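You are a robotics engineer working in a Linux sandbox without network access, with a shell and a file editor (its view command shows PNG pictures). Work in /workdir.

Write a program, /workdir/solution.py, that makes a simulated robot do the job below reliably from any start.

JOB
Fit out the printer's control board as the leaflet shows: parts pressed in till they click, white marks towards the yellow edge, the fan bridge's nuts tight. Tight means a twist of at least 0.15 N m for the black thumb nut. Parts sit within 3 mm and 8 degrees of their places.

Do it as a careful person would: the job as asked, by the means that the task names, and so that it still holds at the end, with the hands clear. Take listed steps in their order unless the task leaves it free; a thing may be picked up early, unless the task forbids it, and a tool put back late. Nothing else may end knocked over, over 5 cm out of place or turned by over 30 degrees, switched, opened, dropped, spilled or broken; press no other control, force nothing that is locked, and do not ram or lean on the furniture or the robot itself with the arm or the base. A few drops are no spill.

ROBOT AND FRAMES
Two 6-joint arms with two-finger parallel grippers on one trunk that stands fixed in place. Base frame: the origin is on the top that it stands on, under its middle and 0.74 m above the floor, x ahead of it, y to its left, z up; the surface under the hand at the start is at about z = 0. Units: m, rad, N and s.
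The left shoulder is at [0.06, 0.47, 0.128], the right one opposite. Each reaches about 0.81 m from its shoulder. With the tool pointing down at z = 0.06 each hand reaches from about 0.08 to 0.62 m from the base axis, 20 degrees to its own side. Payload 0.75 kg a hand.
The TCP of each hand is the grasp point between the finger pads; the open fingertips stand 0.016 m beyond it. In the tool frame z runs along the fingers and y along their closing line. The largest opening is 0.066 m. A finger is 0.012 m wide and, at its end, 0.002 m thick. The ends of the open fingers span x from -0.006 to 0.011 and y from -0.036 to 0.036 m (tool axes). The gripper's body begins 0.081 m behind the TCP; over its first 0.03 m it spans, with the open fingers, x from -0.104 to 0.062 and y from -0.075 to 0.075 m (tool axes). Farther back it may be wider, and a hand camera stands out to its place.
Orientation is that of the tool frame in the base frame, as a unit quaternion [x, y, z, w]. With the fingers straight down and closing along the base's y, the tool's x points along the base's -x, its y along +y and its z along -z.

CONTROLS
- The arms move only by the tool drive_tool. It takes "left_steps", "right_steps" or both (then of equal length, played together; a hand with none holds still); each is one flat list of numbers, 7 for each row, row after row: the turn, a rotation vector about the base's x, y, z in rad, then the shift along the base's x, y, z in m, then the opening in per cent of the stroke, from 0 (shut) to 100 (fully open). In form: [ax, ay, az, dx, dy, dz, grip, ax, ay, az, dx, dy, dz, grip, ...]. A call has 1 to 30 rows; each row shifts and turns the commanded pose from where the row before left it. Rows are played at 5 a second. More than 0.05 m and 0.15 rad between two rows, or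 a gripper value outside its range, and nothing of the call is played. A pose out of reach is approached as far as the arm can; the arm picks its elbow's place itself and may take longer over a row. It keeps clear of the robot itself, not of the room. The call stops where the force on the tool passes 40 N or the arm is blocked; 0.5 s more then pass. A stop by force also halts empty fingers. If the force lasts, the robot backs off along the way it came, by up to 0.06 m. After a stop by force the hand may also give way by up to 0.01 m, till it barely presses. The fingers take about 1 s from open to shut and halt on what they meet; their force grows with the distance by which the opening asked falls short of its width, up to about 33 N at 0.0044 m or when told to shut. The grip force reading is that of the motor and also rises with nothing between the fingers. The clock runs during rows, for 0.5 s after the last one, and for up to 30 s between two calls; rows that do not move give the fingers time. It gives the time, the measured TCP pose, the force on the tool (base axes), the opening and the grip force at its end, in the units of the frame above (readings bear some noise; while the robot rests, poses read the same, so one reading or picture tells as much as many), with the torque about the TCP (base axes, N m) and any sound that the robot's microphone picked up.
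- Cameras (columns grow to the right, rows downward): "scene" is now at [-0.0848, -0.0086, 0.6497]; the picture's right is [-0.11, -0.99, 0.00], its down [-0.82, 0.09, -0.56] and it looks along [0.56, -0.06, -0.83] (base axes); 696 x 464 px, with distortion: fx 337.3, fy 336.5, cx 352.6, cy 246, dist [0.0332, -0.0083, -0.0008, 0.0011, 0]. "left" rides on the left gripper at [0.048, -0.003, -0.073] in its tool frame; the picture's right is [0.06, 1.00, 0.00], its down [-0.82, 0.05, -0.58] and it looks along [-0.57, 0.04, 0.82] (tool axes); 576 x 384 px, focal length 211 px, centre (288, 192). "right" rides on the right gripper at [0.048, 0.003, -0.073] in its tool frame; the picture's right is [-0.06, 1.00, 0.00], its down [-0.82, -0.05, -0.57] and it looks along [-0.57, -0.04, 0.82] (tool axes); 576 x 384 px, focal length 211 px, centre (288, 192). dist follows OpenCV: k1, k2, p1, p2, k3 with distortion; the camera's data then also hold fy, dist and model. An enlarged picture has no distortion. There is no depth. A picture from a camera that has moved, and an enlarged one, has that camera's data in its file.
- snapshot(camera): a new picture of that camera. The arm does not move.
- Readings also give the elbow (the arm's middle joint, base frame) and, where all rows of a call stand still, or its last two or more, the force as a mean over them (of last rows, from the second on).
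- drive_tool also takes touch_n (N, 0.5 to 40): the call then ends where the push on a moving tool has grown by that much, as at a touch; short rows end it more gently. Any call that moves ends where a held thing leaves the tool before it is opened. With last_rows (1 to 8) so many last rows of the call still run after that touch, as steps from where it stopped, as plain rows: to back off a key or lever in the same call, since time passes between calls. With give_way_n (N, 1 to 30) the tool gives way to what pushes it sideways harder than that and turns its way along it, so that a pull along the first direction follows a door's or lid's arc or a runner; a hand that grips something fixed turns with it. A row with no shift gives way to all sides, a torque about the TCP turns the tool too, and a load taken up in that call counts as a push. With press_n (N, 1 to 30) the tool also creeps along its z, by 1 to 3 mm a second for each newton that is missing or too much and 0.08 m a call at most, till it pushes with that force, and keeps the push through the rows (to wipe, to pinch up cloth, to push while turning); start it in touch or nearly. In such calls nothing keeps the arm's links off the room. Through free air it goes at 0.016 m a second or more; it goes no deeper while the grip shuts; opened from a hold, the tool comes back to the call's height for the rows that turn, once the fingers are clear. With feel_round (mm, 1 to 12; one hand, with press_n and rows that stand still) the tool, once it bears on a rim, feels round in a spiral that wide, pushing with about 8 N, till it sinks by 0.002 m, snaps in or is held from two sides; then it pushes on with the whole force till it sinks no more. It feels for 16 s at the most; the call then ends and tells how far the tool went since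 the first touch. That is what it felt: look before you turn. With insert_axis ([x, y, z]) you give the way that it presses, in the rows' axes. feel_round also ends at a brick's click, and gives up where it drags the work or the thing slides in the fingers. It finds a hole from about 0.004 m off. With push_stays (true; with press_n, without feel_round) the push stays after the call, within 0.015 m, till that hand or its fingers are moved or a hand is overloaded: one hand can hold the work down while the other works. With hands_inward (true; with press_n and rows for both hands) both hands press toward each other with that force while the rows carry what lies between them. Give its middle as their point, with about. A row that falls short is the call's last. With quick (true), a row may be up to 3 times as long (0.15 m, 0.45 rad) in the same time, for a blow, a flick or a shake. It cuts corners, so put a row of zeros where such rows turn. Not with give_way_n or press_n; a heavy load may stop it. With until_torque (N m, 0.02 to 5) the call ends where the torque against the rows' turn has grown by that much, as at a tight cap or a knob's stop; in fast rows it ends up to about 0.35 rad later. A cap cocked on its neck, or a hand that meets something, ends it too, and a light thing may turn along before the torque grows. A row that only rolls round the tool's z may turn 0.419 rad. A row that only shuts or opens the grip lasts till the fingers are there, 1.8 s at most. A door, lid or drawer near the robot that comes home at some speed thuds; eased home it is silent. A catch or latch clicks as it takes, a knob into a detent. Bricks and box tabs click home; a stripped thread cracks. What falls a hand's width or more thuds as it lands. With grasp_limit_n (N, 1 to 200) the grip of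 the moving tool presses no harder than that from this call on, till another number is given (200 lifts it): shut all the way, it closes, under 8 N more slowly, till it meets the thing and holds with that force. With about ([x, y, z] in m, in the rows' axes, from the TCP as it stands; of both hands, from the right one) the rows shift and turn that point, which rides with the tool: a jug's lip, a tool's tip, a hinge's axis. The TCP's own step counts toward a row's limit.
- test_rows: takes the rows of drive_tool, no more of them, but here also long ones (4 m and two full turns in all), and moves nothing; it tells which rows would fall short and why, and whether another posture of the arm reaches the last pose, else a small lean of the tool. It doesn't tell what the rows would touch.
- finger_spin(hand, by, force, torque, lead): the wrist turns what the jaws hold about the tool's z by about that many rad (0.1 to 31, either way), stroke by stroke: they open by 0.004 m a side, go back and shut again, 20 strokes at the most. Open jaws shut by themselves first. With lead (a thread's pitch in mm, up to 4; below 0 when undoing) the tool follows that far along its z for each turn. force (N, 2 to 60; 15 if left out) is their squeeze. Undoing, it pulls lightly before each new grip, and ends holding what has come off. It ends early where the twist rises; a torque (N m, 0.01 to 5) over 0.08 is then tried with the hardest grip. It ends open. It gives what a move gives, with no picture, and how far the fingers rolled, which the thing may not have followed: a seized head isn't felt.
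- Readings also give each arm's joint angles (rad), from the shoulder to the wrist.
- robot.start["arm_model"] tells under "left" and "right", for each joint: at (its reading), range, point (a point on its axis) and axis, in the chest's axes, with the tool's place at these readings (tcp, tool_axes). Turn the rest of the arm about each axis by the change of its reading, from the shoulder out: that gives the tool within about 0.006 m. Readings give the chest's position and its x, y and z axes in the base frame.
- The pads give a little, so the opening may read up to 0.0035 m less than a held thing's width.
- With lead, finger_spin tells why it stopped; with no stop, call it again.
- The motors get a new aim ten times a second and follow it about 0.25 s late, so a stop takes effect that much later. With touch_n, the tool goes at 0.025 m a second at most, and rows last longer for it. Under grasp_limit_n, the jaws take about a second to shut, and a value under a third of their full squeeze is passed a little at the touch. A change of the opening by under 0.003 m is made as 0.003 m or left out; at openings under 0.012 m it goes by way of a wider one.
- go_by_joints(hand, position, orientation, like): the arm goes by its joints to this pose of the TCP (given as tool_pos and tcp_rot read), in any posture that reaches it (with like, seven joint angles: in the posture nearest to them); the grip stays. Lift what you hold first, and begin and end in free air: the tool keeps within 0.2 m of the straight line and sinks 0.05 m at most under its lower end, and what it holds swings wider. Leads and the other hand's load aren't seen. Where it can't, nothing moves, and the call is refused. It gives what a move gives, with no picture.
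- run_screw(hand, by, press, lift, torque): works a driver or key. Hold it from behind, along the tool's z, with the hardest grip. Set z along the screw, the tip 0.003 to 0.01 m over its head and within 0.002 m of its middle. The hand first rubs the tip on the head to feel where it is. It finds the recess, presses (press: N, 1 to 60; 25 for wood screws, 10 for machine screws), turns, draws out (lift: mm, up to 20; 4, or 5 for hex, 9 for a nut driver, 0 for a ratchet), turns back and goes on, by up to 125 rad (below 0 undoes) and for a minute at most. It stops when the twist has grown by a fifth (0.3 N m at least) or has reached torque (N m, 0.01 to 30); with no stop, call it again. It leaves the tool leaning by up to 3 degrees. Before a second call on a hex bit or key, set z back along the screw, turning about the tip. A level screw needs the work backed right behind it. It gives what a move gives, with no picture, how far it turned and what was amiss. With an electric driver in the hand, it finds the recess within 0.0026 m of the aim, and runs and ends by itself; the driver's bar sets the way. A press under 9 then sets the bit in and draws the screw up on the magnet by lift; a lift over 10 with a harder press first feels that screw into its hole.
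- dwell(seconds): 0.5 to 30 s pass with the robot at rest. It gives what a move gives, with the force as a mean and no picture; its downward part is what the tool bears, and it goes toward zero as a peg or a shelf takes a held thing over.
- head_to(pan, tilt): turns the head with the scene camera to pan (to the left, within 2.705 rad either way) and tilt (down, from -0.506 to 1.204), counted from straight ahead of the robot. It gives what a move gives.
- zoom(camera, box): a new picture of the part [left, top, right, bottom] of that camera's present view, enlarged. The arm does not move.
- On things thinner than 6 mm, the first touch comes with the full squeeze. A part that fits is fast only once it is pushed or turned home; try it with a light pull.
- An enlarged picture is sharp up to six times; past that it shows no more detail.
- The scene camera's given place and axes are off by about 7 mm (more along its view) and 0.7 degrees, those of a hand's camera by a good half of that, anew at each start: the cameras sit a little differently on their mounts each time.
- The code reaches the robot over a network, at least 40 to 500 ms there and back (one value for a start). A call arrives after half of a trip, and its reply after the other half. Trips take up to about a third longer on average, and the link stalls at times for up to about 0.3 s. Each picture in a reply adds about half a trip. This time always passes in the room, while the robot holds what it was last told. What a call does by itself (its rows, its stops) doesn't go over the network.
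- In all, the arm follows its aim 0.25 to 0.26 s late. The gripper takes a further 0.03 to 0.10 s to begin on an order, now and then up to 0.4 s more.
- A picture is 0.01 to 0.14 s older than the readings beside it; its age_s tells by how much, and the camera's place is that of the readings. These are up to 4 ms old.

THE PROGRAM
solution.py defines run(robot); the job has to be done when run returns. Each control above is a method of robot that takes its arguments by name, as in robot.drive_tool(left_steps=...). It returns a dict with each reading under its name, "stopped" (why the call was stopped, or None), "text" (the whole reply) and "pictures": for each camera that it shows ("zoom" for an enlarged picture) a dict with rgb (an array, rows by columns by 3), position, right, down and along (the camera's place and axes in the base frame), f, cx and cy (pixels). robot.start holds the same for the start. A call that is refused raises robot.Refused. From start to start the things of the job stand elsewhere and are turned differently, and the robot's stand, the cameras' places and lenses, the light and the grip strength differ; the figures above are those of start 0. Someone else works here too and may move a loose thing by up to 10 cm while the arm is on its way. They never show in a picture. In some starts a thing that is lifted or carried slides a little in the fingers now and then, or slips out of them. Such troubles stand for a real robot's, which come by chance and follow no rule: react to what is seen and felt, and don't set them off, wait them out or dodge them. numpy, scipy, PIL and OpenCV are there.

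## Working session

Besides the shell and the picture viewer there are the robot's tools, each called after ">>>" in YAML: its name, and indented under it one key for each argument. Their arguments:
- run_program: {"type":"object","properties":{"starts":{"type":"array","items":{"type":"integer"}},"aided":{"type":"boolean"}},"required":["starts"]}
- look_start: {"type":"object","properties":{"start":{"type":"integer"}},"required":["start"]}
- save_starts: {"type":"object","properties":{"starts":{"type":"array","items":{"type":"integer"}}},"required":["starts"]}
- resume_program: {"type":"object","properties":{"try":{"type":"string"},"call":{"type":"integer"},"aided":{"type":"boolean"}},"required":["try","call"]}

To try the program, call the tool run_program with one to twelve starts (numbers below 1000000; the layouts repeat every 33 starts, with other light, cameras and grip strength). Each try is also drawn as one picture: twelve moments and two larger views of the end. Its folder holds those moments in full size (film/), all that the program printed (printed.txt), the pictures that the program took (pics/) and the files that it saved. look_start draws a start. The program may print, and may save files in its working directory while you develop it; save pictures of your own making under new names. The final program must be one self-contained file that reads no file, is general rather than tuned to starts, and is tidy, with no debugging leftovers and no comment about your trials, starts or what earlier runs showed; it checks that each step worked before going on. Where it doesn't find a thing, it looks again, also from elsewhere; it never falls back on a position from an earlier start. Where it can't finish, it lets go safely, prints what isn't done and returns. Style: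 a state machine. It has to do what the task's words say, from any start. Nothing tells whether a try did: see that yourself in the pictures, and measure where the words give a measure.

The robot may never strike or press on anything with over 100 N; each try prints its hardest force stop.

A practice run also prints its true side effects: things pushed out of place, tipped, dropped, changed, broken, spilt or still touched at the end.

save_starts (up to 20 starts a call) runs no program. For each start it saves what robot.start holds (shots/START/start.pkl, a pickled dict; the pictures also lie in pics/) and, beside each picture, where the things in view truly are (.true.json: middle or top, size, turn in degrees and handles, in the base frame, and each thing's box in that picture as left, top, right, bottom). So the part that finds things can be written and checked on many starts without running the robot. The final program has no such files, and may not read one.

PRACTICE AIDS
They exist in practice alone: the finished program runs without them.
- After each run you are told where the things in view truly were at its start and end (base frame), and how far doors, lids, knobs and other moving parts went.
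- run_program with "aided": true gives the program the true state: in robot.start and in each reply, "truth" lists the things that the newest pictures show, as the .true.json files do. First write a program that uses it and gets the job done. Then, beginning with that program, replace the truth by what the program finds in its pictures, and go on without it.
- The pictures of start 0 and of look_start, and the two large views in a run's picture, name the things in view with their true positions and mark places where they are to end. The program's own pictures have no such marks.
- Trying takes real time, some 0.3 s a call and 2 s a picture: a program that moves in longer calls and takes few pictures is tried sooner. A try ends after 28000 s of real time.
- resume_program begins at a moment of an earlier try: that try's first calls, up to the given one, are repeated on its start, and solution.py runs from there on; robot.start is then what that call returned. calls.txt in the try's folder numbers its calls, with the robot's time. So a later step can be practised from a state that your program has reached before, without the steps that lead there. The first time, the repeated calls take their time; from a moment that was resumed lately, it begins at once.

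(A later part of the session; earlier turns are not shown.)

```bash
cd /workdir && ls && ls src dev bak && wc -l src/*.py && cat src/90_job.py
```

```text
__pycache__
bak
dev
pics
runs
shots
solution.py
src
start0
v
bak:
src_029
src_035
src_036
src_037
src_038
src_039

dev:
__pycache__
aim.py
basic.py
build.py
cal1.py
calrep.py
calstat.py
cj.py
cl.py
core0.py
debug.py
ed.py
fit3.py
fitboard.py
fitboard2.py
fitboard3.py
fitboard4.py
fitfinger.py
fitparts.py
fitparts2.py
h3.py
ins.py
lg.sh
lib.py
models.py
mont.py
pair.py
plantest.py
pushes.py
regress.py
route1.py
stat.py
swing.py
x1.py
x10.py
x2.py
x3.py
x4.py
x5.py
x6.py
x7.py
x8.py
x9.py

src:
10_geometry.py
20_shapes.py
30_vision.py
35_things.py
40_kinematics.py
50_rig.py
55_calibration.py
60_room.py
65_spots.py
70_survey.py
75_finder.py
80_planner.py
90_job.py
   115 src/10_geometry.py
   145 src/20_shapes.py
   418 src/30_vision.py
   211 src/35_things.py
    80 src/40_kinematics.py
   239 src/50_rig.py
    81 src/55_calibration.py
   128 src/60_room.py
    76 src/65_spots.py
   317 src/70_survey.py
   194 src/75_finder.py
   348 src/80_planner.py
   585 src/90_job.py
  2937 total
# ---------------------------------------------------------------------------------------------
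# The job
# ---------------------------------------------------------------------------------------------

# Tries to land a part, in mm beside its seat along the camera's view, where that camera judges worst.
ASIDES = (0, 0, 0, 1.2, -1.2, 2.2, -2.2)
DRAGGED = np.diag([0.016, 0.016, 0.035, 4, 4, 3])  # how far the work may have moved the board since the last look


class Job:
    """The state machine. Each state is a method that does one step, checks it, and returns the next state."""
    MOST_FAILURES = 14  # for one part
    TWIST = 0.26        # N m to which the nuts are tightened
    WRIST_RANGE = 2.7   # rad that the wrist rolls each way to turn them

    def __init__(self, robot):
        self.bench = Bench(robot)
        self.rig, self.room, self.finder = self.bench.rig, self.bench.room, Finder(self.bench)
        self.todo = list(PLAN)
        self.planner = None     # for the part in hand
        self.part = None
        self.last_seen = None   # where that part was, if it has been lost
        self.arm = None         # the arm that last held it
        self.grasp = None       # with which the other hand is to take it over
        self.seat = None        # its pose in the board's frame when it is fitted
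        self.calibrated = self.board_in_doubt = False
        self.failures = self.passes = self.presses = self.clicks = self.strokes = 0

    def run(self, state):
        while state is not None:
            try:
                state = state()
            except Trouble as trouble:
                print(f"{state.__name__}: {trouble}")
                self.failures += trouble.weight
                self.board_in_doubt |= isinstance(trouble, Bump)
                state = self.recover if self.failures < self.MOST_FAILURES else self.give_up

    # ----- getting ready

    def clear_view(self):
        """Takes both hands straight out to the sides."""
        for arm in self.rig.arms:
            self.rig.follow(arm, arm.line(forward(arm.name, arm.home), 35), 1)
        return self.calibrate

    def calibrate(self):
        for arm in self.rig.arms:
            self.bench.park(arm)
        self.bench.find_board()
        for arm in self.rig.arms:
            self.bench.calibrate(arm)
        self.calibrated = True
        self.finder.survey()
        return self.locate_bridge

    def locate_bridge(self):
        """The bridge lies among the small parts, so the hands have to know where."""
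        if self.finder.find(BRIDGE) is None:
            raise Missing("the fan bridge is not to be found")
        return self.begin_part

    def begin_part(self):
        if not self.todo:
            return self.finish
        self.planner = Planner(self.bench, *self.todo[0])
        self.part = self.last_seen = self.seat = None
        self.failures = self.strokes = 0
        return self.find

    def end_part(self):
        self.bench.parts.remove(self.part)
        self.bench.fitted.append((self.part.kind, self.seat))
        self.todo.pop(0)
        return self.begin_part

    # ----- getting a part into the right hand, the right way round

    def find(self):
        kind = self.planner.kind
        self.part = self.finder.find(kind, self.last_seen)
        if self.part is None:
            raise Missing(f"no {kind.name} is to be found")
        return self.pick

    def lose(self, why):
        """Forgets the part, but not where it was."""
        part, self.part, self.seat, self.strokes = self.part, None, None, 0
        self.last_seen = np.r_[part.middle[:2], BOARD_HEIGHT + 10 if over_board(self.bench.board, part.middle) else 10]
        self.bench.parts.remove(part)
        if part.holder is not None:
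            part.holder.load = None
        raise Trouble(f"the {part.kind.name} {why}")

    def take(self, arm, grasp, back):
        """Closes a hand on the part, after a look from `back` mm short of it."""
        rig, bench, part = self.rig, self.bench, self.part
        loose, goal = part.holder is None, part.pose @ grasp.closing
        tight = loose and not grasp.slant and hand_clearance(goal[None], grasp.width[None], SPARE, self.planner.obstacles(part))[0] < 3.5
        arm.grip, away = min(FULL_OPENING, grasp.width + 2 * (RELEASE if tight else SPARE)), -goal[:3, 2]
        self.room.approach(arm, goal @ shift(-back * Z), *([30 * Z + 15 * away] * loose), 35 * away)
        expected = part.pose
        astray = np.eye(4) if loose else bench.compare_hands(part, arm)
        if not bench.watch(arm, part, 0.04, 2.5, astray=astray):
            rig.withdraw(arm, 40 * away)
            if loose:
                self.lose("is not where it was")
            raise Trouble(f"the other hand does not see the {part.kind.name}")
        if loose:
            bench.ground(part)
        moved = gap(expected, part.pose, part.kind.shape.middle)
        if norm(moved[3:]) > (10 if loose else 7) or norm(moved[:3]) > (12 if loose else 7) * DEG:
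            rig.withdraw(arm, 40 * away)
            raise Trouble(f"the {part.kind.name} is not as it was")
        rig.settle(arm, part.pose @ grasp.closing @ shift(-(back - 2) * Z), 1.2, 3.0, 2)
        rig.move(arm, part.pose @ grasp.closing, 5)
        if gap(part.pose @ grasp.closing, arm.tool, TIP)[3:] @ away > 3 and arm.force @ away > 7:
            rig.withdraw(arm, 40 * away)
            raise Trouble(f"a fingertip meets something on its way to the {part.kind.name}")
        rig.settle(arm, part.pose @ grasp.closing, 0.9, 0.8, 3)
        floor = hand_clearance(arm.tool[None], np.array([grasp.width]), SPARE, bench.floors())[0] if loose else np.inf
        if floor < 2.5 and carry(part.pose, part.kind.body.hull)[:, 2].max() - carry(arm.tool, TIP)[2] < 7:
            rig.move(arm, shift(-(max(0, floor) + 1) * Z) @ arm.tool)
        error = gap(part.pose @ grasp.closing, arm.tool, TIP)[3:] @ goal[:3, :3]
        rig.set_grip(arm, 0)
        if not -4.5 < arm.opening - grasp.width < 2.5 or arm.opening < 1:
            rig.set_grip(arm, grasp.width + 2 * SPARE + 3)
            rig.withdraw(arm, 45 * away)
            if loose:
                self.lose("was missed")
            raise Trouble(f"the other hand missed the {part.kind.name}")
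        if not loose:
            part.holder.load = None
        part.pinch(arm, shift(-error * (1, 0, 1)) @ inverse(grasp.tool))

    def pick(self):
        part, self.passes, self.seat = self.part, 0, None
        on_stud = part.kind is NUT and self.choose_stud()
        try:
            arm, grasp = self.planner.first_grasp(part)
        except Trouble:
            self.lose("cannot be taken as it seems to lie")
        self.bench.make_way(arm)
        self.take(arm, grasp, 17)
        if on_stud and not self.comes_off():
            return self.screw
        self.rig.withdraw(arm, 40 * Z, 8)
        return self.inspect

    def inspect(self):
        """Sees how the part sits in the hand, and decides how to go on."""
        part = self.part
        self.measure_hold(0.07, 1.5)
        _, hold, self.grasp = self.planner.onward(part.holder, self.planner.hold(part), FETCHING_OUT + 1 + self.failures)
        if hold is None or self.grasp is not None and self.passes >= 4:
            return self.put_down
        if self.grasp is not None:
            return self.hand_over
        self.seat, self.clicks, self.presses, self.strokes = self.planner.best_seat(part), self.rig.clicks, 0, 0
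        return {BRIDGE: self.lay_bridge, NUT: self.start_nut}.get(part.kind, self.insert)

    def measure_hold(self, angle, distance, picture=None):
        part, arm = self.part, self.part.holder
        if arm.opening < 1:
            self.lose("has slipped out")
        if self.bench.watch(arm, part, angle, distance, picture) or self.bench.watch(arm, part, 0.2, 4.0):
            return
        if part.kind is not BRIDGE:
            picture = arm.close_up(around(carry(arm.tool, TIP), part.kind.shape.radius + 15))
            near, _ = patch_near(picture, part.kind.colour, carry(inverse(arm.mount), TIP), 30)
            fit = locate(picture, part.kind, near, self.bench.covers(arm, part))
            if fit.good:
                anew = sighted(part.kind, arm, fit)
                part.pose, part.covariance, part.sure = anew.pose, anew.covariance, 0.0
                return
        raise Trouble(f"the {part.kind.name} is not to be made out in the hand")

    def hand_over(self):
        part, grasp, giver = self.part, self.grasp, self.part.holder
        taker = self.rig.other(giver)
        self.passes += 1
        self.bench.make_way(giver)
        self.room.travel(giver, self.planner.meeting(part, grasp))
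        self.take(taker, grasp, 20)
        self.rig.set_grip(giver, giver.opening + 1.2 + 2 * SPARE)
        self.rig.withdraw(giver, -60 * giver.tool[:3, 2], 8)
        return self.inspect

    def let_go(self, spare, back=22):
        part, arm = self.part, self.part.holder
        self.rig.relax(arm)
        part.place, part.holder, arm.load, self.arm = part.pose, None, None, arm
        part.loosen(1.5 * DEG, 0.7)
        self.rig.set_grip(arm, arm.opening + 1.2 + 2 * spare)
        if back:
            self.rig.withdraw(arm, -back * arm.tool[:3, 2], 5)

    def set_down(self):
        arm = self.part.holder
        self.bench.make_way(arm)
        goal = self.planner.resting_place(self.part)
        self.room.approach(arm, shift(6 * Z) @ goal, 40 * Z)
        self.rig.settle(arm, goal, 3, 1, 2)
        self.let_go(SPARE)
        self.rig.withdraw(arm, 30 * Z)

    def put_down(self):
        """Sets the part down in the open, to take it anew."""
        self.set_down()
        self.lose("had to be set down")

    # ----- pressing a part in

    def see_socket(self, arm, picture, hidden):
        """The seat's pose in the base frame, as this picture shows it; or a wider one, if it shows too little."""
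        bench, pivot = self.bench, self.seat[:3, 3]
        matcher, expected = Matcher(picture, bench.looks, None, hidden), inverse(arm.pose) @ bench.board
        spread = 1.5 * bench.calibration.spread(arm, pivot)
        fit = matcher.track(expected, spread + doubt(0.004, 1), pivot, 4, 0.66)
        if fit.edges < 0.62:
            fit = max(fit, matcher.track(expected, spread + DRAGGED, pivot, 5, 0.62), key=lambda fit: fit.score)
        if fit.edges < 0.52 or fit.edges * fit.seen < 160:
            matcher = Matcher(arm.close_up(around(carry(bench.board, pivot), 70)), bench.looks, None, hidden)
            wide = max((matcher.track(T, spread + DRAGGED, pivot, 4, 0.62) for T in (expected, fit.pose)), key=lambda fit: fit.score)
            fit = wide if wide.edges > min(0.55, fit.edges) else fit
        if fit.edges < 0.35:
            self.board_in_doubt = True
            raise Trouble("the socket is not to be made out")
        if fit.edges > 0.5:
            bench.note_board(arm.pose @ fit.pose, pivot)
        return arm.pose @ fit.pose @ self.seat

    def socket_picture(self, arm):
        return arm.close_up(np.vstack([around(carry(self.bench.board, self.seat[:3, 3]), 32), carry(self.part.pose, self.part.kind.shape.hull)]))

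    def sight(self, aside=0.0):
        """Sees the held part and its socket in one picture. Returns the seat's pose, so many mm off along the view."""
        arm = self.part.holder
        picture = self.socket_picture(arm)
        self.measure_hold(0.03, 0.7, picture)
        socket = self.see_socket(arm, picture, self.bench.covers(arm))
        return shift(aside * unit((socket - arm.pose)[:3, 3] * (1, 1, 0))) @ socket

    def offset(self, socket):
        """The held part's turn from its seat, and where the end of its stem is from the socket's mouth."""
        end = (0, 0, -self.part.kind.stem)
        T = inverse(socket) @ self.part.pose
        return turn_vector(T[:3, :3]), carry(T, end)

    def hover(self, socket, height):
        """The tool's pose that holds the end of the part's stem so high over the socket's mouth."""
        return socket @ shift((self.part.kind.stem + height) * Z) @ inverse(self.part.place)

    def bring(self, rim):
        """Brings the held part over a rim that lies so high over its socket's mouth."""
        arm = self.part.holder
        self.bench.make_way(arm)
        self.room.approach(arm, self.hover(self.bench.board @ self.seat, rim + 7), 45 * Z, 25 * Z)

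    def land(self, rim, points, aside):
        """Lowers the held part gently on that rim, steering by some points of it. Returns the seat's pose."""
        rig, part, arm = self.rig, self.part, self.part.holder
        socket = self.sight(aside)
        rig.settle(arm, self.hover(socket, rim + 2.5), 0.55, 1.5, 7, carry(part.place, points))
        heights = list(self.offset(socket)[1][2] + np.array([4, 2, 0]))
        while heights[-1] > rim - 3 and np.diff(heights[-3:]).min() < -0.6 and len(heights) < 10:
            rig.move(arm, self.hover(socket, heights[-1] - 2), 3)
            heights.append(self.offset(socket)[1][2])
        rig.push(arm, carry(part.pose, np.mean(points, 0)), [-4 * socket[:3, 2]] * 3)
        return socket

    def lift_off(self, rim, socket):
        """Lifts the held part clear of that rim, if it comes free; if it holds on to the board, it is let down again."""
        rig, arm = self.rig, self.part.holder
        rig.relax(arm)
        start, heights = arm.tool, [self.offset(socket)[1][2]]
        for pull in (5, 6, 7, 8, 9):
            rig.withdraw(arm, pull * Z, 3)
            heights.append(self.offset(socket)[1][2])
            if (heights[-2] < rim - 2 or self.part.kind is NUT) and self.has_risen(socket):
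                break
            if heights[-1] > max(rim, heights[0]) + 3.5:
                return True
        rig.move(arm, start, 3)
        return False

    def has_risen(self, socket):
        """Whether the board is no longer to be seen as low as it was."""
        arm = self.part.holder
        try:
            return (self.see_socket(arm, self.socket_picture(arm), self.bench.covers(arm)) - socket)[2, 3] > 2.2
        except Trouble:
            return True

    def insert(self):
        part, arm = self.part, self.part.holder
        self.bring(0)
        for aside in ASIDES:
            self.land(0, [(0, 0, -part.kind.stem)], aside)
            socket = self.sight(aside)
            if self.push_in(socket):
                return self.release
            _, at = self.offset(socket)
            if -2.6 < at[2] < 2.5:  # it stands on the socket's rim, which tells how far from the camera it is
                ray = unit(part.middle - arm.pose[:3, 3])
                part.pose = shift(ray * np.clip((at[2] + 0.4) / -(ray @ socket[:3, 2]), -2, 3)) @ part.pose
            if not self.lift_off(0, socket):
                return self.release
        raise Trouble(f"the {part.kind.name} does not go in")

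    def push_in(self, socket):
        """Pushes harder and harder, as long as the part goes straight in. Says whether it is in."""
        rig, part, arm = self.rig, self.part, self.part.holder
        (turned, first), bias = self.offset(socket), np.zeros(3)
        astray = norm(first[:2]) + 10 * abs(turned[2])
        if rig.clicks > self.clicks or astray > 1.6 + 0.4 * (first[2] < -1.8) or first[2] < 0.7 - part.kind.stem:
            return rig.clicks > self.clicks
        for force in (9, 14, 18, 22, 25):
            sway = np.r_[-socket[:3, :3] @ (turned + bias), 0, 0, 0]
            stopped = rig.push(arm, carry(part.pose, (0, 0, 0)), [-force * socket[:3, 2]] * 3, [sway] * 3)["stopped"]
            turned, at = self.offset(socket)
            bias += 0.7 * (turned - np.clip(turned, -1 * DEG, 1 * DEG))
            if rig.clicks > self.clicks:
                return True
            stuck = at[2] > -3.2 and at[2] > max(-1.8, first[2] - 0.6) or at[2] > -2.5 and force > 14
            if stopped or norm((at - first)[:2]) > 2.5 or at[2] < -3 - part.kind.stem or stuck and (force > 9 or astray > 0.9):
                return False
        return True

    def release(self):
        self.let_go(RELEASE)
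        return self.check

    def see_placed(self, angle=0.04):
        """Looks at the part that has been let go. Returns its seat's pose in the base frame."""
        bench, part, arm = self.bench, self.part, self.arm
        picture = self.socket_picture(arm)
        seen = bench.watch(arm, part, angle, 1.5, picture)
        if seen < 0.55 and not max(seen, bench.watch(arm, part, 0.15, 4.0, picture)):
            self.rig.withdraw(arm, 40 * Z)
            self.board_in_doubt = True
            if self.is_fixed():
                raise Trouble(f"the {part.kind.name} is not to be made out at its place")
            self.lose("is not at its place")
        return self.see_socket(arm, picture, bench.covers(arm) + in_view(arm, [(part.kind.body, part.pose)]))

    def misfit(self):
        """The turn and shift of the part that has been let go from its seat."""
        placed = inverse(self.see_placed()) @ self.part.pose
        return min((gap(np.eye(4), placed @ S) for S in self.part.kind.symmetry), key=lambda error: norm(error[:3]))

    def is_fixed(self):
        """Whether the part has clicked, or the nut is well on its thread."""
        return self.seat is not None and (self.strokes > 2 if self.part.kind is NUT else self.rig.clicks > self.clicks)

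    def check(self):
        """Looks whether the part sits home; it is pressed on till it has clicked and stands straight."""
        error, clicked = self.misfit(), self.rig.clicks > self.clicks
        if norm(error[3:5]) > 2.7 or norm(error[:3]) > 14 * DEG or self.presses == 2 and not clicked:
            self.rig.withdraw(self.arm, 40 * Z)
            raise Trouble(f"the {self.part.kind.name} does not sit home")
        if clicked and (norm(error[:3]) < 4.5 * DEG or self.presses):
            self.rig.withdraw(self.arm, 30 * Z)
            return self.end_part
        return self.press

    def press(self):
        """Presses the part home with the shut fingertips."""
        rig, part, arm = self.rig, self.part, self.arm
        top, down, clicks = carry(part.pose, part.kind.top), -self.bench.board[:3, 2], rig.clicks
        self.presses += 1
        rig.set_grip(arm, 0)
        over = shift(top - carry(arm.tool, TIP)) @ arm.tool
        rig.move(arm, shift(4 * Z) @ over, 6)
        rig.settle(arm, shift(3 * Z) @ over, 0.8, 1.5, 3)
        rig.move(arm, shift(-1 * Z) @ over, 2)
        for force in (10, 17, 23, 28)[:2 if clicks > self.clicks else None]:
            sway = gap(arm.tool, over, TIP) * (1, 1, 1, 1, 1, 0)
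            if (norm(sway[3:]) > 4 or rig.push(arm, carry(arm.tool, TIP), [force * down] * 4, [sway] * 4)["stopped"]
                    or rig.clicks > clicks):
                break
        rig.relax(arm)
        rig.withdraw(arm, 20 * Z, 6)
        rig.set_grip(arm, 30)
        part.loosen(2 * DEG, 2)
        return self.check

    # ----- the bridge and its nuts

    def lay_bridge(self):
        rig, part, arm = self.rig, self.part, self.part.holder
        self.bring(STUD)
        for aside in ASIDES:
            socket = self.land(STUD, [(0, y, 0) for _, y, _ in POSTS], aside)
            for _ in range(5):
                height = self.offset(socket)[1][2]
                rig.push(arm, part.middle, [-4 * socket[:3, 2]] * 3, [np.r_[gap(part.pose, socket)[:3], 0, 0, 0]] * 3)
                if self.offset(socket)[1][2] > height - 0.6:
                    break
            socket = self.sight()
            if self.offset(socket)[1][2] < 2.5:
                self.let_go(RELEASE + 1)
                rig.withdraw(arm, 25 * Z)
                return self.check_bridge
            self.lift_off(STUD, socket)
        raise Trouble("the fan bridge does not go over its studs")

    def check_bridge(self):
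        error = self.misfit()
        if norm(error[3:5]) > 3.5 or error[5] > 4.5 or norm(error[:3]) > 2.5 * DEG:
            raise Trouble("the fan bridge sits askew")
        return self.end_part

    def choose_stud(self):
        """The nut goes on the nearest free stud. Says whether it may be on it already."""
        board = self.bench.board
        self.todo.sort(key=lambda step: norm(carry(board, step[1]) - self.part.middle))
        self.seat = self.planner.seat = shift(self.todo[0][1])
        self.planner.targets = {}
        return norm(carry(inverse(board @ self.seat), self.part.middle) - 10 * Z) < 13

    def start_nut(self):
        """Sets the nut on its stud and gives it a first turn; a short one, if it is not held on the wrist's axis."""
        part, arm = self.part, self.part.holder
        self.bring(STUD_END)
        for aside in ASIDES:
            self.land(STUD_END, [(0, 0, 0)], aside)
            self.strokes = 1
            socket = self.sight(aside)
            if norm(self.offset(socket)[1][:2]) < 1.3:
                wobble = norm(part.place[:2, 3]) + lean(part.place) / DEG
                stroke = 2 * np.arcsin(3 / wobble) if wobble > 3 else np.inf
                self.rig.roll(arm, min(stroke, self.WRIST_RANGE - arm.motors[5]), 0.2, until_torque=0.15)
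                socket = self.sight(aside)
                if norm(self.offset(socket)[1][:2]) < 1.8:
                    return self.screw
            if not self.lift_off(STUD_END, socket):
                return self.screw
            self.strokes = 0
        raise Trouble("the nut does not find its stud")

    def comes_off(self):
        """Tries whether the held nut can be lifted off its stud; if not, it is on the thread."""
        self.strokes = max(3, self.strokes)
        if self.lift_off(STUD_END, self.sight()):
            self.strokes = 0
        return self.strokes == 0

    def regrip(self, roll):
        """Takes the nut anew, square to its stud, with the wrist rolled to this angle. Returns the nut's height."""
        rig, part = self.rig, self.part
        if part.holder is not None:
            self.let_go(8, 0)
        arm = self.arm

        def grip_pose(seat, height, roll):
            joints = backward(arm.name, arm.eased(seat @ pose(DOWN, (0, 0, height + 4 + TIP[2]))))
            return forward(arm.name, np.r_[joints[:5], roll])

        seat = self.bench.board @ self.seat
        above = grip_pose(seat, np.clip(self.offset(seat)[1][2], 0, STUD_END) + 12, arm.joints[5])
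        if norm(gap(arm.tool, above)[3:]) > 35:
            self.bench.make_way(arm)
            self.room.travel(arm, backward(arm.name, arm.eased(shift(30 * Z) @ above)))
        rig.move(arm, above)
        rig.relax(arm)
        rig.roll(arm, roll - arm.motors[5])
        seat = self.see_placed(0.15)
        turned, at = self.offset(seat)
        if norm(at[:2]) > (9 if at[2] < 5.5 else 3.5) or lean(pose(DOWN) @ inverse(seat) @ part.pose) > 20 * DEG:
            self.strokes = part.sure = 0
            raise Trouble("the nut is off its stud")
        if norm(at[:2]) > 3 + self.failures:
            self.board_in_doubt = True
            raise Trouble("the nut and its stud are not seen in one place")
        part.place = seat @ pose(spin(2, turned[2]), at[2] * Z)
        rig.settle(arm, grip_pose(seat, np.clip(at[2] - 1, 0, STUD_END), arm.joints[5]), 0.6, 1.3, 4, [TIP[2] * Z])
        rig.set_grip(arm, 0)
        part.pinch(arm, inverse(arm.tool) @ part.pose)
        if abs(arm.opening - 22.5) > 2.5:
            raise Trouble("the fingers missed the nut")
        return at[2]

    def screw(self):
        """Turns the nut on by one stroke of the wrist."""
        self.part.sure = np.inf
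        height = self.regrip(-self.WRIST_RANGE)
        rig, arm = self.rig, self.arm
        self.strokes += 1
        if height > max(5, STUD_END + 3 - 0.6 * self.strokes) and self.comes_off():
            raise Trouble("the nut does not take the thread")
        if self.strokes > 16:
            raise Trouble("the nut does not get tight")
        rig.push(arm, self.part.middle, [-(3 if self.strokes < 4 else 0.1) * Z] * 2)
        return self.screw if rig.roll(arm, 2 * self.WRIST_RANGE, 0.3, until_torque=0.13) else self.tighten

    def tighten(self):
        """Turns on by small steps, till the nut holds against the twist."""
        arm, twists = self.arm, [0.0, 0.0]
        while arm.motors[5] < self.WRIST_RANGE + 0.1 and len(twists) < 14:
            self.rig.roll(arm, 0.05)
            twists.append(-arm.torque @ arm.tool[:3, 2])
            if min(twists[-2:]) > self.TWIST or np.sum(np.array(twists) > 0.75 * self.TWIST) > 6:
                self.let_go(8)
                return self.check_nut
        return self.screw

    def check_nut(self):
        """A nut that is tight before it is down has jammed, and is undone by a stroke."""
        if self.offset(self.see_placed(0.15))[1][2] < (4.6 if self.strokes > 5 else 3.5):
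            self.rig.withdraw(self.arm, 30 * Z)
            return self.end_part
        self.regrip(self.WRIST_RANGE)
        self.rig.roll(self.arm, -2 * self.WRIST_RANGE, 0.3)
        self.strokes = 1
        raise Trouble("the nut had jammed")

    # ----- when things go wrong

    def recover(self):
        if not self.calibrated:
            return self.calibrate
        if self.planner is None:
            return self.locate_bridge
        self.planner.whim, self.planner.targets = 0.1 * self.failures, {}
        for arm in self.rig.arms:
            self.rig.relax(arm)
        part = self.part
        if part is not None and part.holder is not None and (self.strokes or self.is_fixed()):
            self.let_go(8 if part.kind is NUT else RELEASE)
        self.draw_back()
        if self.board_in_doubt:
            self.board_in_doubt = False
            self.bench.follow_board()
        if part is None:
            return self.find
        part.loosen(3 * DEG, 2)
        if part.holder is not None:
            return self.put_down if self.failures % 4 == 0 and part.holder.opening > 1 else self.inspect
        if self.strokes or self.is_fixed():
            part.place = self.bench.board @ self.seat @ shift(max(0, STUD_END - self.strokes) * Z * (part.kind is NUT))
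            return self.screw if part.kind is NUT else self.check_again
        return self.pick

    def draw_back(self):
        """Takes the hands away from the board and from each other."""
        for arm in self.rig.arms:
            tips, other = carry(arm.tool, TIP), self.rig.other(arm)
            if arm.load is None and other.load is not None and norm(tips - other.load.middle) < 70:
                self.rig.set_grip(arm, max(arm.grip, arm.opening + 2 * SPARE))
                self.rig.withdraw(arm, -50 * arm.tool[:3, 2])
            elif over_board(self.bench.board, tips) and tips[2] < BOARD_HEIGHT + 70:
                self.rig.withdraw(arm, 25 * Z)

    def check_again(self):
        """Looks from elsewhere at a part that has clicked, but did not seem to sit home."""
        views = [self.arm.pose]
        for _ in range(3):
            self.arm = self.finder.look_at(self.part.middle, (125, 200), earlier=views) or self.arm
            views.append(self.arm.pose)
            with contextlib.suppress(Trouble):
                error = self.misfit()
                if norm(error[3:]) < 3.5 and norm(error[:3]) < 8 * DEG:
                    return self.end_part
        print(f"Not sure: the {self.part.kind.name} has clicked, but was not seen to sit right")
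        return self.end_part

    def give_up(self):
        """Lets go of everything, and says what is left."""
        print("Not done:", ", ".join(kind.name for kind, _ in self.todo))
        with contextlib.suppress(Trouble):
            if self.part is not None and self.part.holder is not None:
                self.set_down()
        return self.finish

    def finish(self):
        for arm in self.rig.arms:
            with contextlib.suppress(Trouble):
                self.bench.park(arm)
        return None


def run(robot):
    job = Job(robot)
    job.run(job.clear_view)
```

```bash
cd /workdir && cat src/80_planner.py
```

```text
# ---------------------------------------------------------------------------------------------
# Planning grasps
# ---------------------------------------------------------------------------------------------

SPARE = 4.5       # how far each finger stands off a part before it closes
RELEASE = 2.5     # and how far it opens to let a fitted part go
HAND_OVER = 1.0   # the cost of passing a part on; all costs are in this measure
FETCHING_OUT = 7.0  # and that of setting it down to take it anew
LUMP = Shape([block(20, 20, (-10, 12), "white")], 4)  # stands for a part that has not been recognised
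FINGER_EDGES = np.array([(x0 + back * slope, y0 + back * flare, 16 - back) for back in (0, 1.5, 3, 5, 7, 10, 14, 20, 30, 45)
                         for x0, slope in ((-1.8, -0.36), (8.2, 0.21)) for y0, flare in ((0, 0.1), (1.6, 0.43))]
                        + [(x, y, 16) for x in (0.7, 3.2, 5.7) for y in (0, 1.6)], "f")
PALM_BALLS = np.array([(*middle, radius) for link, middle, radius in ARM_BALLS if link == 6 and middle[2] < -60], "f")


@dataclass
class Grasps:
    """Poses of the tool in a part's frame, with the widths between the fingers and the costs."""
    tool: np.ndarray
    width: np.ndarray
    cost: np.ndarray
    slant: np.ndarray = None  # by so much the fingers close askew, and turn the part into their line

    def __post_init__(self):
        if self.slant is None:
            self.slant = np.zeros_like(self.cost)

    def __getitem__(self, index):
        return Grasps(*(values[index] for values in vars(self).values()))

    def __len__(self):
        return len(self.cost)

    def __add__(self, other):
        return Grasps(*(np.concatenate(pair) for pair in zip(vars(self).values(), vars(other).values())))

    def dearer(self, cost):
        """Those that stay possible at this further cost."""
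        return Grasps(self.tool, self.width, self.cost + cost, self.slant)[np.isfinite(cost)]

    def turned(self, turns):
        """The same holds, for each of some turns that leave the part looking the same."""
        return functools.reduce(Grasps.__add__, [Grasps(S @ self.tool, self.width, self.cost, self.slant) for S in turns])

    def slanted(self, angle):
        return Grasps(self.tool, self.width, self.cost + 4 * abs(angle), np.full(len(self), angle))

    @property
    def closing(self):
        """The tool's poses while the fingers close."""
        turns = np.broadcast_to(np.eye(4), self.tool.shape).copy()
        turns[..., :3, :3] = spin(0, self.slant)
        return self.tool @ shift(TIP - 3 * Z) @ turns @ shift(3 * Z - TIP)

    def best(self, count):
        return self[np.argsort(self.cost)[:count]]


def seen_from(tools, points):
    """Points in the frames of an array of tools."""
    return (np.asarray(points, "f") - tools[..., None, :3, 3].astype("f")) @ tools[..., :3, :3].astype("f")


def finger_distance(points, width, spare):
    """How far points of the tool's frame lie, at least, from the room that the fingers sweep to take a thing."""
    x, y, back = points[..., 0], np.abs(points[..., 1]) - (width[..., None] / 2).astype("f"), 16 - points[..., 2]
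    wide = np.minimum(back, 62)
    sides = np.maximum((-1.8 - 0.36 * wide - x) * 0.94, (x - 8.2 - 0.21 * wide) * 0.98)
    return np.maximum(np.maximum(sides, np.maximum(-back, back - 85)), np.maximum(-y, (y - spare - 1.6 - 0.43 * wide) * 0.92))


def finger_points(points, width):
    """Points given for one shut finger, on both fingers at each of these widths."""
    moved = points + (width[:, None, None] / 2 * Y).astype("f")
    return np.concatenate([moved, moved * np.array([1, -1, 1], "f")], 1)


def placed(tools, points):
    """Points of each tool's frame in the frame that the tools are given in."""
    return points @ np.swapaxes(tools[..., :3, :3], -1, -2).astype("f") + tools[..., None, :3, 3].astype("f")


@functools.lru_cache(None)
def grasps_of(kind):
    """All ways to pinch a kind of part, the dearer the less of the pads they put on it."""
    pad = np.array([(x, 0, z) for x in np.linspace(-1, 7.4, 7) for z in np.linspace(10.4, 15.6, 7)])
    tools, widths, costs = [], [], []
    for grip, angle, sense in itertools.product(kind.grips + kind.makeshifts, np.arange(24) * 15 * DEG, (-1, 1)):
        low, high, closing = np.array(grip.low, float), np.array(grip.high, float), np.eye(3)[grip.axis]
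        R = frame(spin(grip.axis, angle) @ np.roll(closing, 1), sense * closing)
        wide, _, deep = np.abs(R.T) @ (high - low) / 2
        for bite, side in itertools.product((3, 4.2, 6, 8.5, 12, 18, 25), np.arange(-4, 5) * 3.2):
            if abs(side) < wide + 2 and bite < max(13, 2 * deep - 3):
                T = pose(R, (low + high) / 2 + R @ ((side, 0, bite - deep) - TIP))
                inside = np.minimum(carry(T, pad) - low, high - carry(T, pad)).min(1)
                share = np.mean(np.clip(inside / 1.5, 0, 1))
                if share > 0.16:
                    tools.append(T)
                    widths.append((high - low) @ closing)
                    costs.append(grip.cost + 3 * max(0, 0.5 - share) + 0.2 * (1 - share) + 0.1 * abs(np.sin(2 * angle)))
    grasps = Grasps(np.array(tools), np.array(widths), np.array(costs))
    own = seen_from(grasps.tool, kind.body.points)
    proud = np.abs(own[..., 1]) > grasps.width[:, None] / 2 + 0.3
    free = np.where(proud, finger_distance(own, grasps.width, SPARE), 9).min(1)
    grasps = grasps.dearer(np.where(free > 0.8, 0.3 * np.clip(2 - free, 0, 2), np.inf))
    return grasps.turned(kind.symmetry[:max(1, len(kind.symmetry) // 2)])


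def hand_clearance(tools, widths, spare, things):
    """Free room between the hand, in each of these poses, and some things."""
    tips = placed(tools, TIP[None].astype("f"))[:, 0]
    middle = tips.mean(0)
    corners = finger_points(np.array([(x, y, z) for x, z in ((-1.8, 16), (8.2, 16)) for y in (0, spare + 1.6)]
                                     + [(x, spare + 18.8, -24) for x in (-16.2, 16.7)], "f"), widths)
    corners, palm = placed(tools, corners), placed(tools, PALM.corners[None].astype("f"))
    free, edges = np.full(len(tools), 20.0), [np.zeros((0, 3))]
    for shape, place in things:
        distance = shape.distance(carry(inverse(place), middle))
        if distance < 80:
            free = np.minimum(free, shape.distance(carry(inverse(place), corners)).min(1))
        if distance < 200 and carry(place, shape.hull)[:, 2].max() > middle[2] + 10:
            free = np.minimum(free, shape.distance(carry(inverse(place), palm)).min(1) - 6)
        if distance < 200:
            edges.append(carry(place, shape.points))
    edges = np.vstack(edges)
    away, above = np.linalg.norm(edges[:, :2] - middle[:2], axis=1), edges[:, 2] - tips[:, 2].min()
    close, high = edges[(above > -8) & (away < 45 + 1.5 * above) & (away < 110)], edges[(above > 25) & (away < 200)][::3]
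    for k in range(0, len(tools), 200):
        some = slice(k, k + 200)
        if len(close):
            free[some] = np.minimum(free[some], finger_distance(seen_from(tools[some], close), widths[some], spare).min(1))
        if len(high):
            free[some] = np.minimum(free[some], PALM.distance(seen_from(tools[some], high)).min(1) - 6)
    return free


def sharing_cost(first, second):
    """For each pair of grasps, the cost of two hands holding the part like that at once."""
    cost = np.full((len(first), len(second)), np.inf)
    a, b = np.nonzero(first.tool[:, :3, 2] @ second.tool[:, :3, 2].T < np.cos(68 * DEG))
    palms = [placed(grasps.tool, PALM_BALLS[None, :, :3]) for grasps in (first, second)]
    edges = [placed(grasps.tool, finger_points(FINGER_EDGES, grasps.width)) for grasps in (first, second)]
    for k in range(0, len(a), 3000):
        i, j = a[k:k + 3000], b[k:k + 3000]
        free = finger_distance(seen_from(second.tool[j], edges[0][i]), second.width[j], SPARE).min(1)
        i, j, free = i[free > 0.7], j[free > 0.7], free[free > 0.7]
        free = np.minimum(free, finger_distance(seen_from(first.tool[i], edges[1][j]), first.width[i], SPARE).min(1))
        apart = np.linalg.norm(palms[0][i, :, None] - palms[1][j, None], axis=-1) - PALM_BALLS[:, 3] - PALM_BALLS[:, 3:]
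        free = np.minimum(free, apart.min((1, 2)) / 4)
        opposed = np.maximum(0, -(first.tool[i, :3, 2] * second.tool[j, :3, 2]).sum(1) - 0.5)
        cost[i, j] = np.where(free > 0.7, 0.5 * np.clip(2.7 - free, 0, 2) + opposed, np.inf)
    return cost


def strain(postures):
    """The cost of working in these postures: near the joints' limits, stretched, or with a straight wrist."""
    cost = (4 * np.maximum(0, 0.2 - leeway(postures)) + 3 * np.maximum(0, 0.7 - postures[..., 4])
            + 1.5 * np.maximum(0, 1 - postures[..., 2]) + 10 * np.maximum(0, 0.7 - postures[..., 2]))
    return np.where((leeway(postures) > 0.02) & (postures[..., 2] > 0.45), cost, np.inf)


def lean(tools):
    return np.arccos(np.clip(-tools[..., 2, 2], -1, 1))


def tippiness(kind, grasps):
    """How readily a part that is pushed on its stem swings round between the fingers: lever by footing."""
    foot = kind.shape.hull[kind.shape.hull[:, 2] < 0.1 - kind.stem]
    footing = np.ptp(unit(np.cross(grasps.tool[:, :3, 1], Z)) @ foot.T, axis=1) / 2
    return ((grasps.tool @ (*TIP, 1))[:, 2] + kind.stem) / (footing + 2)


class Planner:
    """Finds the cheapest way to get a part from where it is into a hand that can fit it at its seat."""

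    def __init__(self, bench, kind, seat):
        self.bench, self.room, self.kind, self.seat = bench, bench.room, kind, shift(seat)
        self.whim = 0.0  # after a failure, costs are shaken by this much to give another plan a chance
        self.targets = {}

    def reach_cost(self, arm, tools):
        postures = backward(arm.name, tools)
        cost = np.maximum(strain(postures), strain(backward(arm.name, tools @ shift(-20 * Z))))
        fine = np.isfinite(cost)
        cost[fine] += np.where(self.room.clearance(arm, postures[fine], True, LINKS) > 5, 0, np.inf)
        from_base = np.linalg.norm(placed(tools, PALM_BALLS[None, :, :3])[..., :2] - SHOULDERS[arm.name][:2], axis=-1) - PALM_BALLS[:, 3]
        return cost + np.maximum(0, 108 - from_base.min(-1)) / 10 + RANDOM.uniform(0, self.whim, len(cost))

    def fitting(self, arm, grasps):
        """The grasps with which an arm can fit the part, at what that costs."""
        bench, kind = self.bench, self.kind
        grasps = grasps[lean(grasps.tool) < 33 * DEG]
        tools = bench.board @ self.seat @ grasps.tool
        if kind is NUT:  # the wrist turns it, upright, and from the far end of its range if it can
            reach = {name: norm((bench.board @ self.seat)[:2, 3] - shoulder[:2]) for name, shoulder in SHOULDERS.items()}
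            cost = (0.5 * (lean(grasps.tool) / (7 * DEG)) ** 2 + 0.2 * np.linalg.norm(grasps.tool[:, :2, 3], axis=1)
                    + 0.06 * (backward(arm.name, tools)[:, 5] - JOINT_LOW[5])
                    + (np.inf if reach[arm.name] > max(545, min(reach.values())) else 0))
        else:
            off_centre = np.linalg.norm((grasps.tool @ (*(TIP - 3 * Z), 1))[:, :2], axis=1)
            elbow = backward(arm.name, shift((kind.stem + 10) * Z) @ tools)[:, 2]
            cost = (0.5 * (lean(grasps.tool) / (12 * DEG)) ** 2 + (0.03 if kind is BRIDGE else 0.1) * off_centre
                    + 0.25 * np.maximum(0, tippiness(kind, grasps) - 3) + np.where(elbow > 0.56, 5.5 * np.maximum(0, 1 - elbow), np.inf))
        end_on = np.maximum(0, 20 * DEG - np.arccos(unit((grasps.tool @ arm.mount)[:, :3, 3])[:, 2])) * kind.shape.high[2] / 8
        grasps = grasps.dearer(cost + end_on + self.reach_cost(arm, tools))
        if len(grasps) == 0:
            return grasps
        things = [(BOARD_BODY, bench.board)] + bench.mounted()
        begun, home = (hand_clearance(bench.board @ self.seat @ shift(lift * Z) @ grasps.tool, grasps.width, RELEASE, things)
                       for lift in (max(2.0, kind.stem - 3), -1.0))
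        return grasps.dearer(np.where(begun > 0.8, 0.25 * np.clip(3 - begun, 0, 3) + 0.15 * np.clip(1 - home, 0, 3), np.inf))

    def obstacles(self, part, rise=0.0):
        """The things that stand about on the bench."""
        bench = self.bench
        things = [(HOLDERS, shift(rise * Z) @ bench.mat), (BOARD_BODY, bench.board), (LEAFLET, bench.leaflet)]
        things += [(MAST, np.eye(4)), (BASES, np.eye(4))] + bench.mounted()
        things += [(other.kind.body, other.pose) for other in bench.parts if other is not part]
        return things + [(LUMP, shift(spot.at)) for spot in bench.spots
                         if spot.area > 120 and spot.at[2] < 30 and norm(spot.at - part.middle) > 25]

    def picking(self, arm, part, slant):
        """The grasps with which an arm can pick the part up, at what that costs."""
        bench, grasps = self.bench, grasps_of(self.kind)
        grasps = grasps.slanted(slant) + grasps.slanted(-slant) if slant else grasps
        grasps = grasps[lean(part.pose @ grasps.closing) < 52 * DEG]
        tools = part.pose @ grasps.closing
        start = carry(inverse(bench.board), part.middle)
        blind = BOARD_BODY.cast(start, (inverse(bench.board) @ tools @ arm.mount)[:, :3, 3] - start)[0] < 1
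        grasps = grasps.dearer(0.6 * (lean(tools) / (45 * DEG)) ** 2 + 1.5 * blind + self.reach_cost(arm, tools)).best(900)
        if len(grasps) == 0:
            return grasps
        rise = np.clip(bench.afloat(self.kind, part.pose, bench.floors()), -5, 3)
        tools = part.pose @ grasps.closing
        floor = hand_clearance(tools, grasps.width, SPARE, [(shape, shift(rise * Z) @ place) for shape, place in bench.floors()])
        free = hand_clearance(tools, grasps.width, SPARE, self.obstacles(part, rise))
        return grasps.dearer(np.where((floor > 0) & (free > -2), 0.2 * np.clip(1.5 - floor, 0, 2) + 0.3 * np.clip(4 - free, 0, 6)
                                      + 2 * (free < 0), np.inf))

    def goals(self, arm, detour):
        """Grasps that an arm may take over, with the cost from there on: to fit the part, or to pass it back."""
        if (arm, detour) not in self.targets:
            grasps = grasps_of(self.kind)
            if detour:
                ends, between = self.goals(self.bench.rig.other(arm), False).best(30), grasps.dearer(RANDOM.uniform(0, 0.25, len(grasps))).best(300)
                onward = (sharing_cost(between, ends) + ends.cost).min(1, initial=np.inf)
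                self.targets[arm, detour] = between.dearer(HAND_OVER + onward).best(150)
            else:
                self.targets[arm, detour] = self.fitting(arm, grasps).best(80)
        return self.targets[arm, detour]

    def onward(self, arm, holds, bound):
        """The cheapest way on from one of these holds: its cost, the hold, and the other hand's grasp, if it takes over."""
        turned = holds.turned(self.kind.symmetry)
        direct = self.fitting(arm, turned).best(1)
        best = (bound, None, None)
        if len(direct) and direct.cost[0] < bound:
            k = np.abs(turned.tool - direct.tool[0]).sum((1, 2)).argmin()
            best = (direct.cost[0], holds[k % len(holds)], None)
        holds = holds.best(150)
        for detour in (False, True):
            if best[0] > holds.cost.min() + (1 + detour) * HAND_OVER:
                goals = self.goals(self.bench.rig.other(arm), detour)
                cost = holds.cost[:, None] + HAND_OVER + sharing_cost(holds, goals) + goals.cost
                if cost.size and cost.min() < best[0]:
                    i, j = np.unravel_index(cost.argmin(), cost.shape)
                    best = (cost[i, j], holds[i], goals[j])
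        return best

    def first_grasp(self, part):
        """The arm that picks the part up, and its grasp. A part that is hemmed in is first only fetched out."""
        best, choice = np.inf, None
        for slant in (0, 14 * DEG, 27 * DEG, 40 * DEG):
            for arm in sorted(self.bench.rig.arms, key=lambda arm: norm(SHOULDERS[arm.name] - part.middle)):
                holds = self.picking(arm, part, slant) if best > 3.5 + 4 * slant or not slant else []
                if len(holds):
                    cost, hold, _ = self.onward(arm, holds, min(best, holds.cost.min() + FETCHING_OUT))
                    if hold is None:
                        hold = holds.best(1)[0]
                        cost = hold.cost + FETCHING_OUT
                    if cost < best:
                        best, choice = cost, (arm, hold)
        if choice is None:
            raise Trouble(f"there is no way to take the {self.kind.name}")
        return choice

    def hold(self, part):
        return Grasps(inverse(part.place)[None], np.array([part.holder.opening + 1.2]), np.zeros(1))

    def best_seat(self, part):
        """The held part's pose in the board's frame when it is fitted, whichever way round suits the arm."""
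        costs = [self.fitting(part.holder, self.hold(part).turned([S])).cost.min(initial=np.inf) for S in self.kind.symmetry]
        return self.seat @ self.kind.symmetry[np.argmin(costs)]

    def resting_place(self, part):
        """A tool pose that sets the held part down in the open, as flat as the hand lets it."""
        bench, arm, count = self.bench, part.holder, 1200
        planes = ConvexHull(self.kind.body.hull).equations
        faces, heights = planes[:, :3] @ part.place[:3, :3].T, -planes @ (*self.kind.shape.middle, 1)
        below = np.flatnonzero(faces[:, 2] > np.cos(45 * DEG))
        downs = np.vstack([Z, faces[below[np.argsort(heights[below] - 10 * faces[below, 2])[:4]]]])
        tools, choice = np.tile(np.eye(4), (count, 1, 1)), RANDOM.integers(len(downs), size=count)
        tools[:, :3, :3] = spin(2, RANDOM.uniform(-np.pi, np.pi, count)) @ np.array([align(down, -Z) for down in downs])[choice]
        tools[:, :2, 3] = RANDOM.uniform((130, -330), (480, 330), (count, 2))
        lowest = placed(tools, carry(part.place, self.kind.body.hull)[None])[..., 2].min(1)
        tips = placed(tools, finger_points(FINGER_EDGES, np.full(count, arm.opening + 2 * RELEASE)))[..., 2].min(1)
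        edge = MAT.distance(carry(inverse(bench.mat), tools[:, :3, 3] * (1, 1, 0) + 4 * Z))
        tools[:, 2, 3] = np.where(edge < 0, carry(bench.mat, MAT.high)[2], 0) + 1 - np.minimum(lowest, tips)
        middles = placed(tools, carry(part.place, self.kind.shape.middle)[None, None])[:, 0]
        free = np.min([shape.distance(carry(inverse(place), middles)) for shape, place in self.obstacles(part)], 0) - self.kind.shape.radius
        board = BOARD_BODY.distance(carry(inverse(bench.board), middles))
        palms = placed(tools, PALM_BALLS[None, :, :3])
        roomy = np.min([shape.distance(carry(inverse(place), palms)) - PALM_BALLS[:, 3] for shape, place in self.room.obstacles[1:]], (0, 2))
        rim = np.abs(np.abs(carry(inverse(bench.mat), middles)[:, :2]) - MAT.high[:2]).min(1)
        cost = (np.maximum(0, 45 - free) / 10 + np.maximum(0, 90 - board) / 15 + np.maximum(0, lowest - tips) / 4 + 0.5 * (choice == 0)
                + np.maximum(0, 25 - roomy) / 5 + 2 * (rim < self.kind.shape.radius) + np.abs(middles[:, 1]) / 300
                + lean(tools) + self.reach_cost(arm, tools))
        if len(self.goals(arm, False)) == 0:  # only the other arm can fit it
            cost += np.maximum(0, np.linalg.norm(middles[:, :2] - SHOULDERS[bench.rig.other(arm).name][:2], axis=1) - 520) / 20
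        if not np.isfinite(cost).any():
            raise Trouble(f"there is no room for the {self.kind.name}")
        return tools[cost.argmin()]

    def meeting(self, part, grasp):
        """The giver's posture for a hand-over: low, beside the board, and easy for both arms."""
        giver, count = part.holder, 6000
        taker, hold = self.bench.rig.other(giver), inverse(part.place)
        poses = np.tile(np.eye(4), (count, 1, 1))
        poses[:, :3, :3] = Rotation.from_quat(RANDOM.normal(size=(count, 4))).as_matrix()
        poses[:, :3, 3] = RANDOM.uniform((140, -140, 80), (300, 140, 220), (count, 3))
        poses = poses[(lean(poses @ hold) < 105 * DEG) & (lean(poses @ grasp.tool) < 105 * DEG)]
        cost = poses[:, 2, 3] / 150 + np.clip(carry(inverse(self.bench.board), poses[:, :3, 3])[:, 0] + 110, 0, 50) / 50
        for arm, tool in ((giver, hold), (taker, grasp.tool)):
            for back in (0, 55):
                postures = backward(arm.name, poses @ tool @ shift(-back * Z))
                cost += strain(postures) / 2 + np.maximum(0, np.abs(postures[:, [0, 3]]) - (1.55, 1)) @ (1, 0.1)
                fine = np.isfinite(cost)
                poses, postures, cost = poses[fine], postures[fine], cost[fine]
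                free = self.room.clearance(arm, postures, True)
                cost += np.where(free > 8, np.maximum(0, 35 - free) / 50, np.inf)
        theirs, radii = arm_balls(taker, backward(taker.name, poses @ grasp.tool), grasp.width)
        postures = backward(giver.name, poses @ hold)
        own, own_radii = arm_balls(giver, postures, giver.opening)
        apart = np.linalg.norm(own[:, :, None] - theirs[:, None], axis=-1) - own_radii[:, None] - radii
        cost += np.where(np.minimum(apart[:, LINKS].min((1, 2)), apart[:, :, LINKS].min((1, 2))) > 15, 0, np.inf)
        if not np.isfinite(cost).any():
            raise Trouble("the hands cannot meet")
        return postures[cost.argmin()]
```

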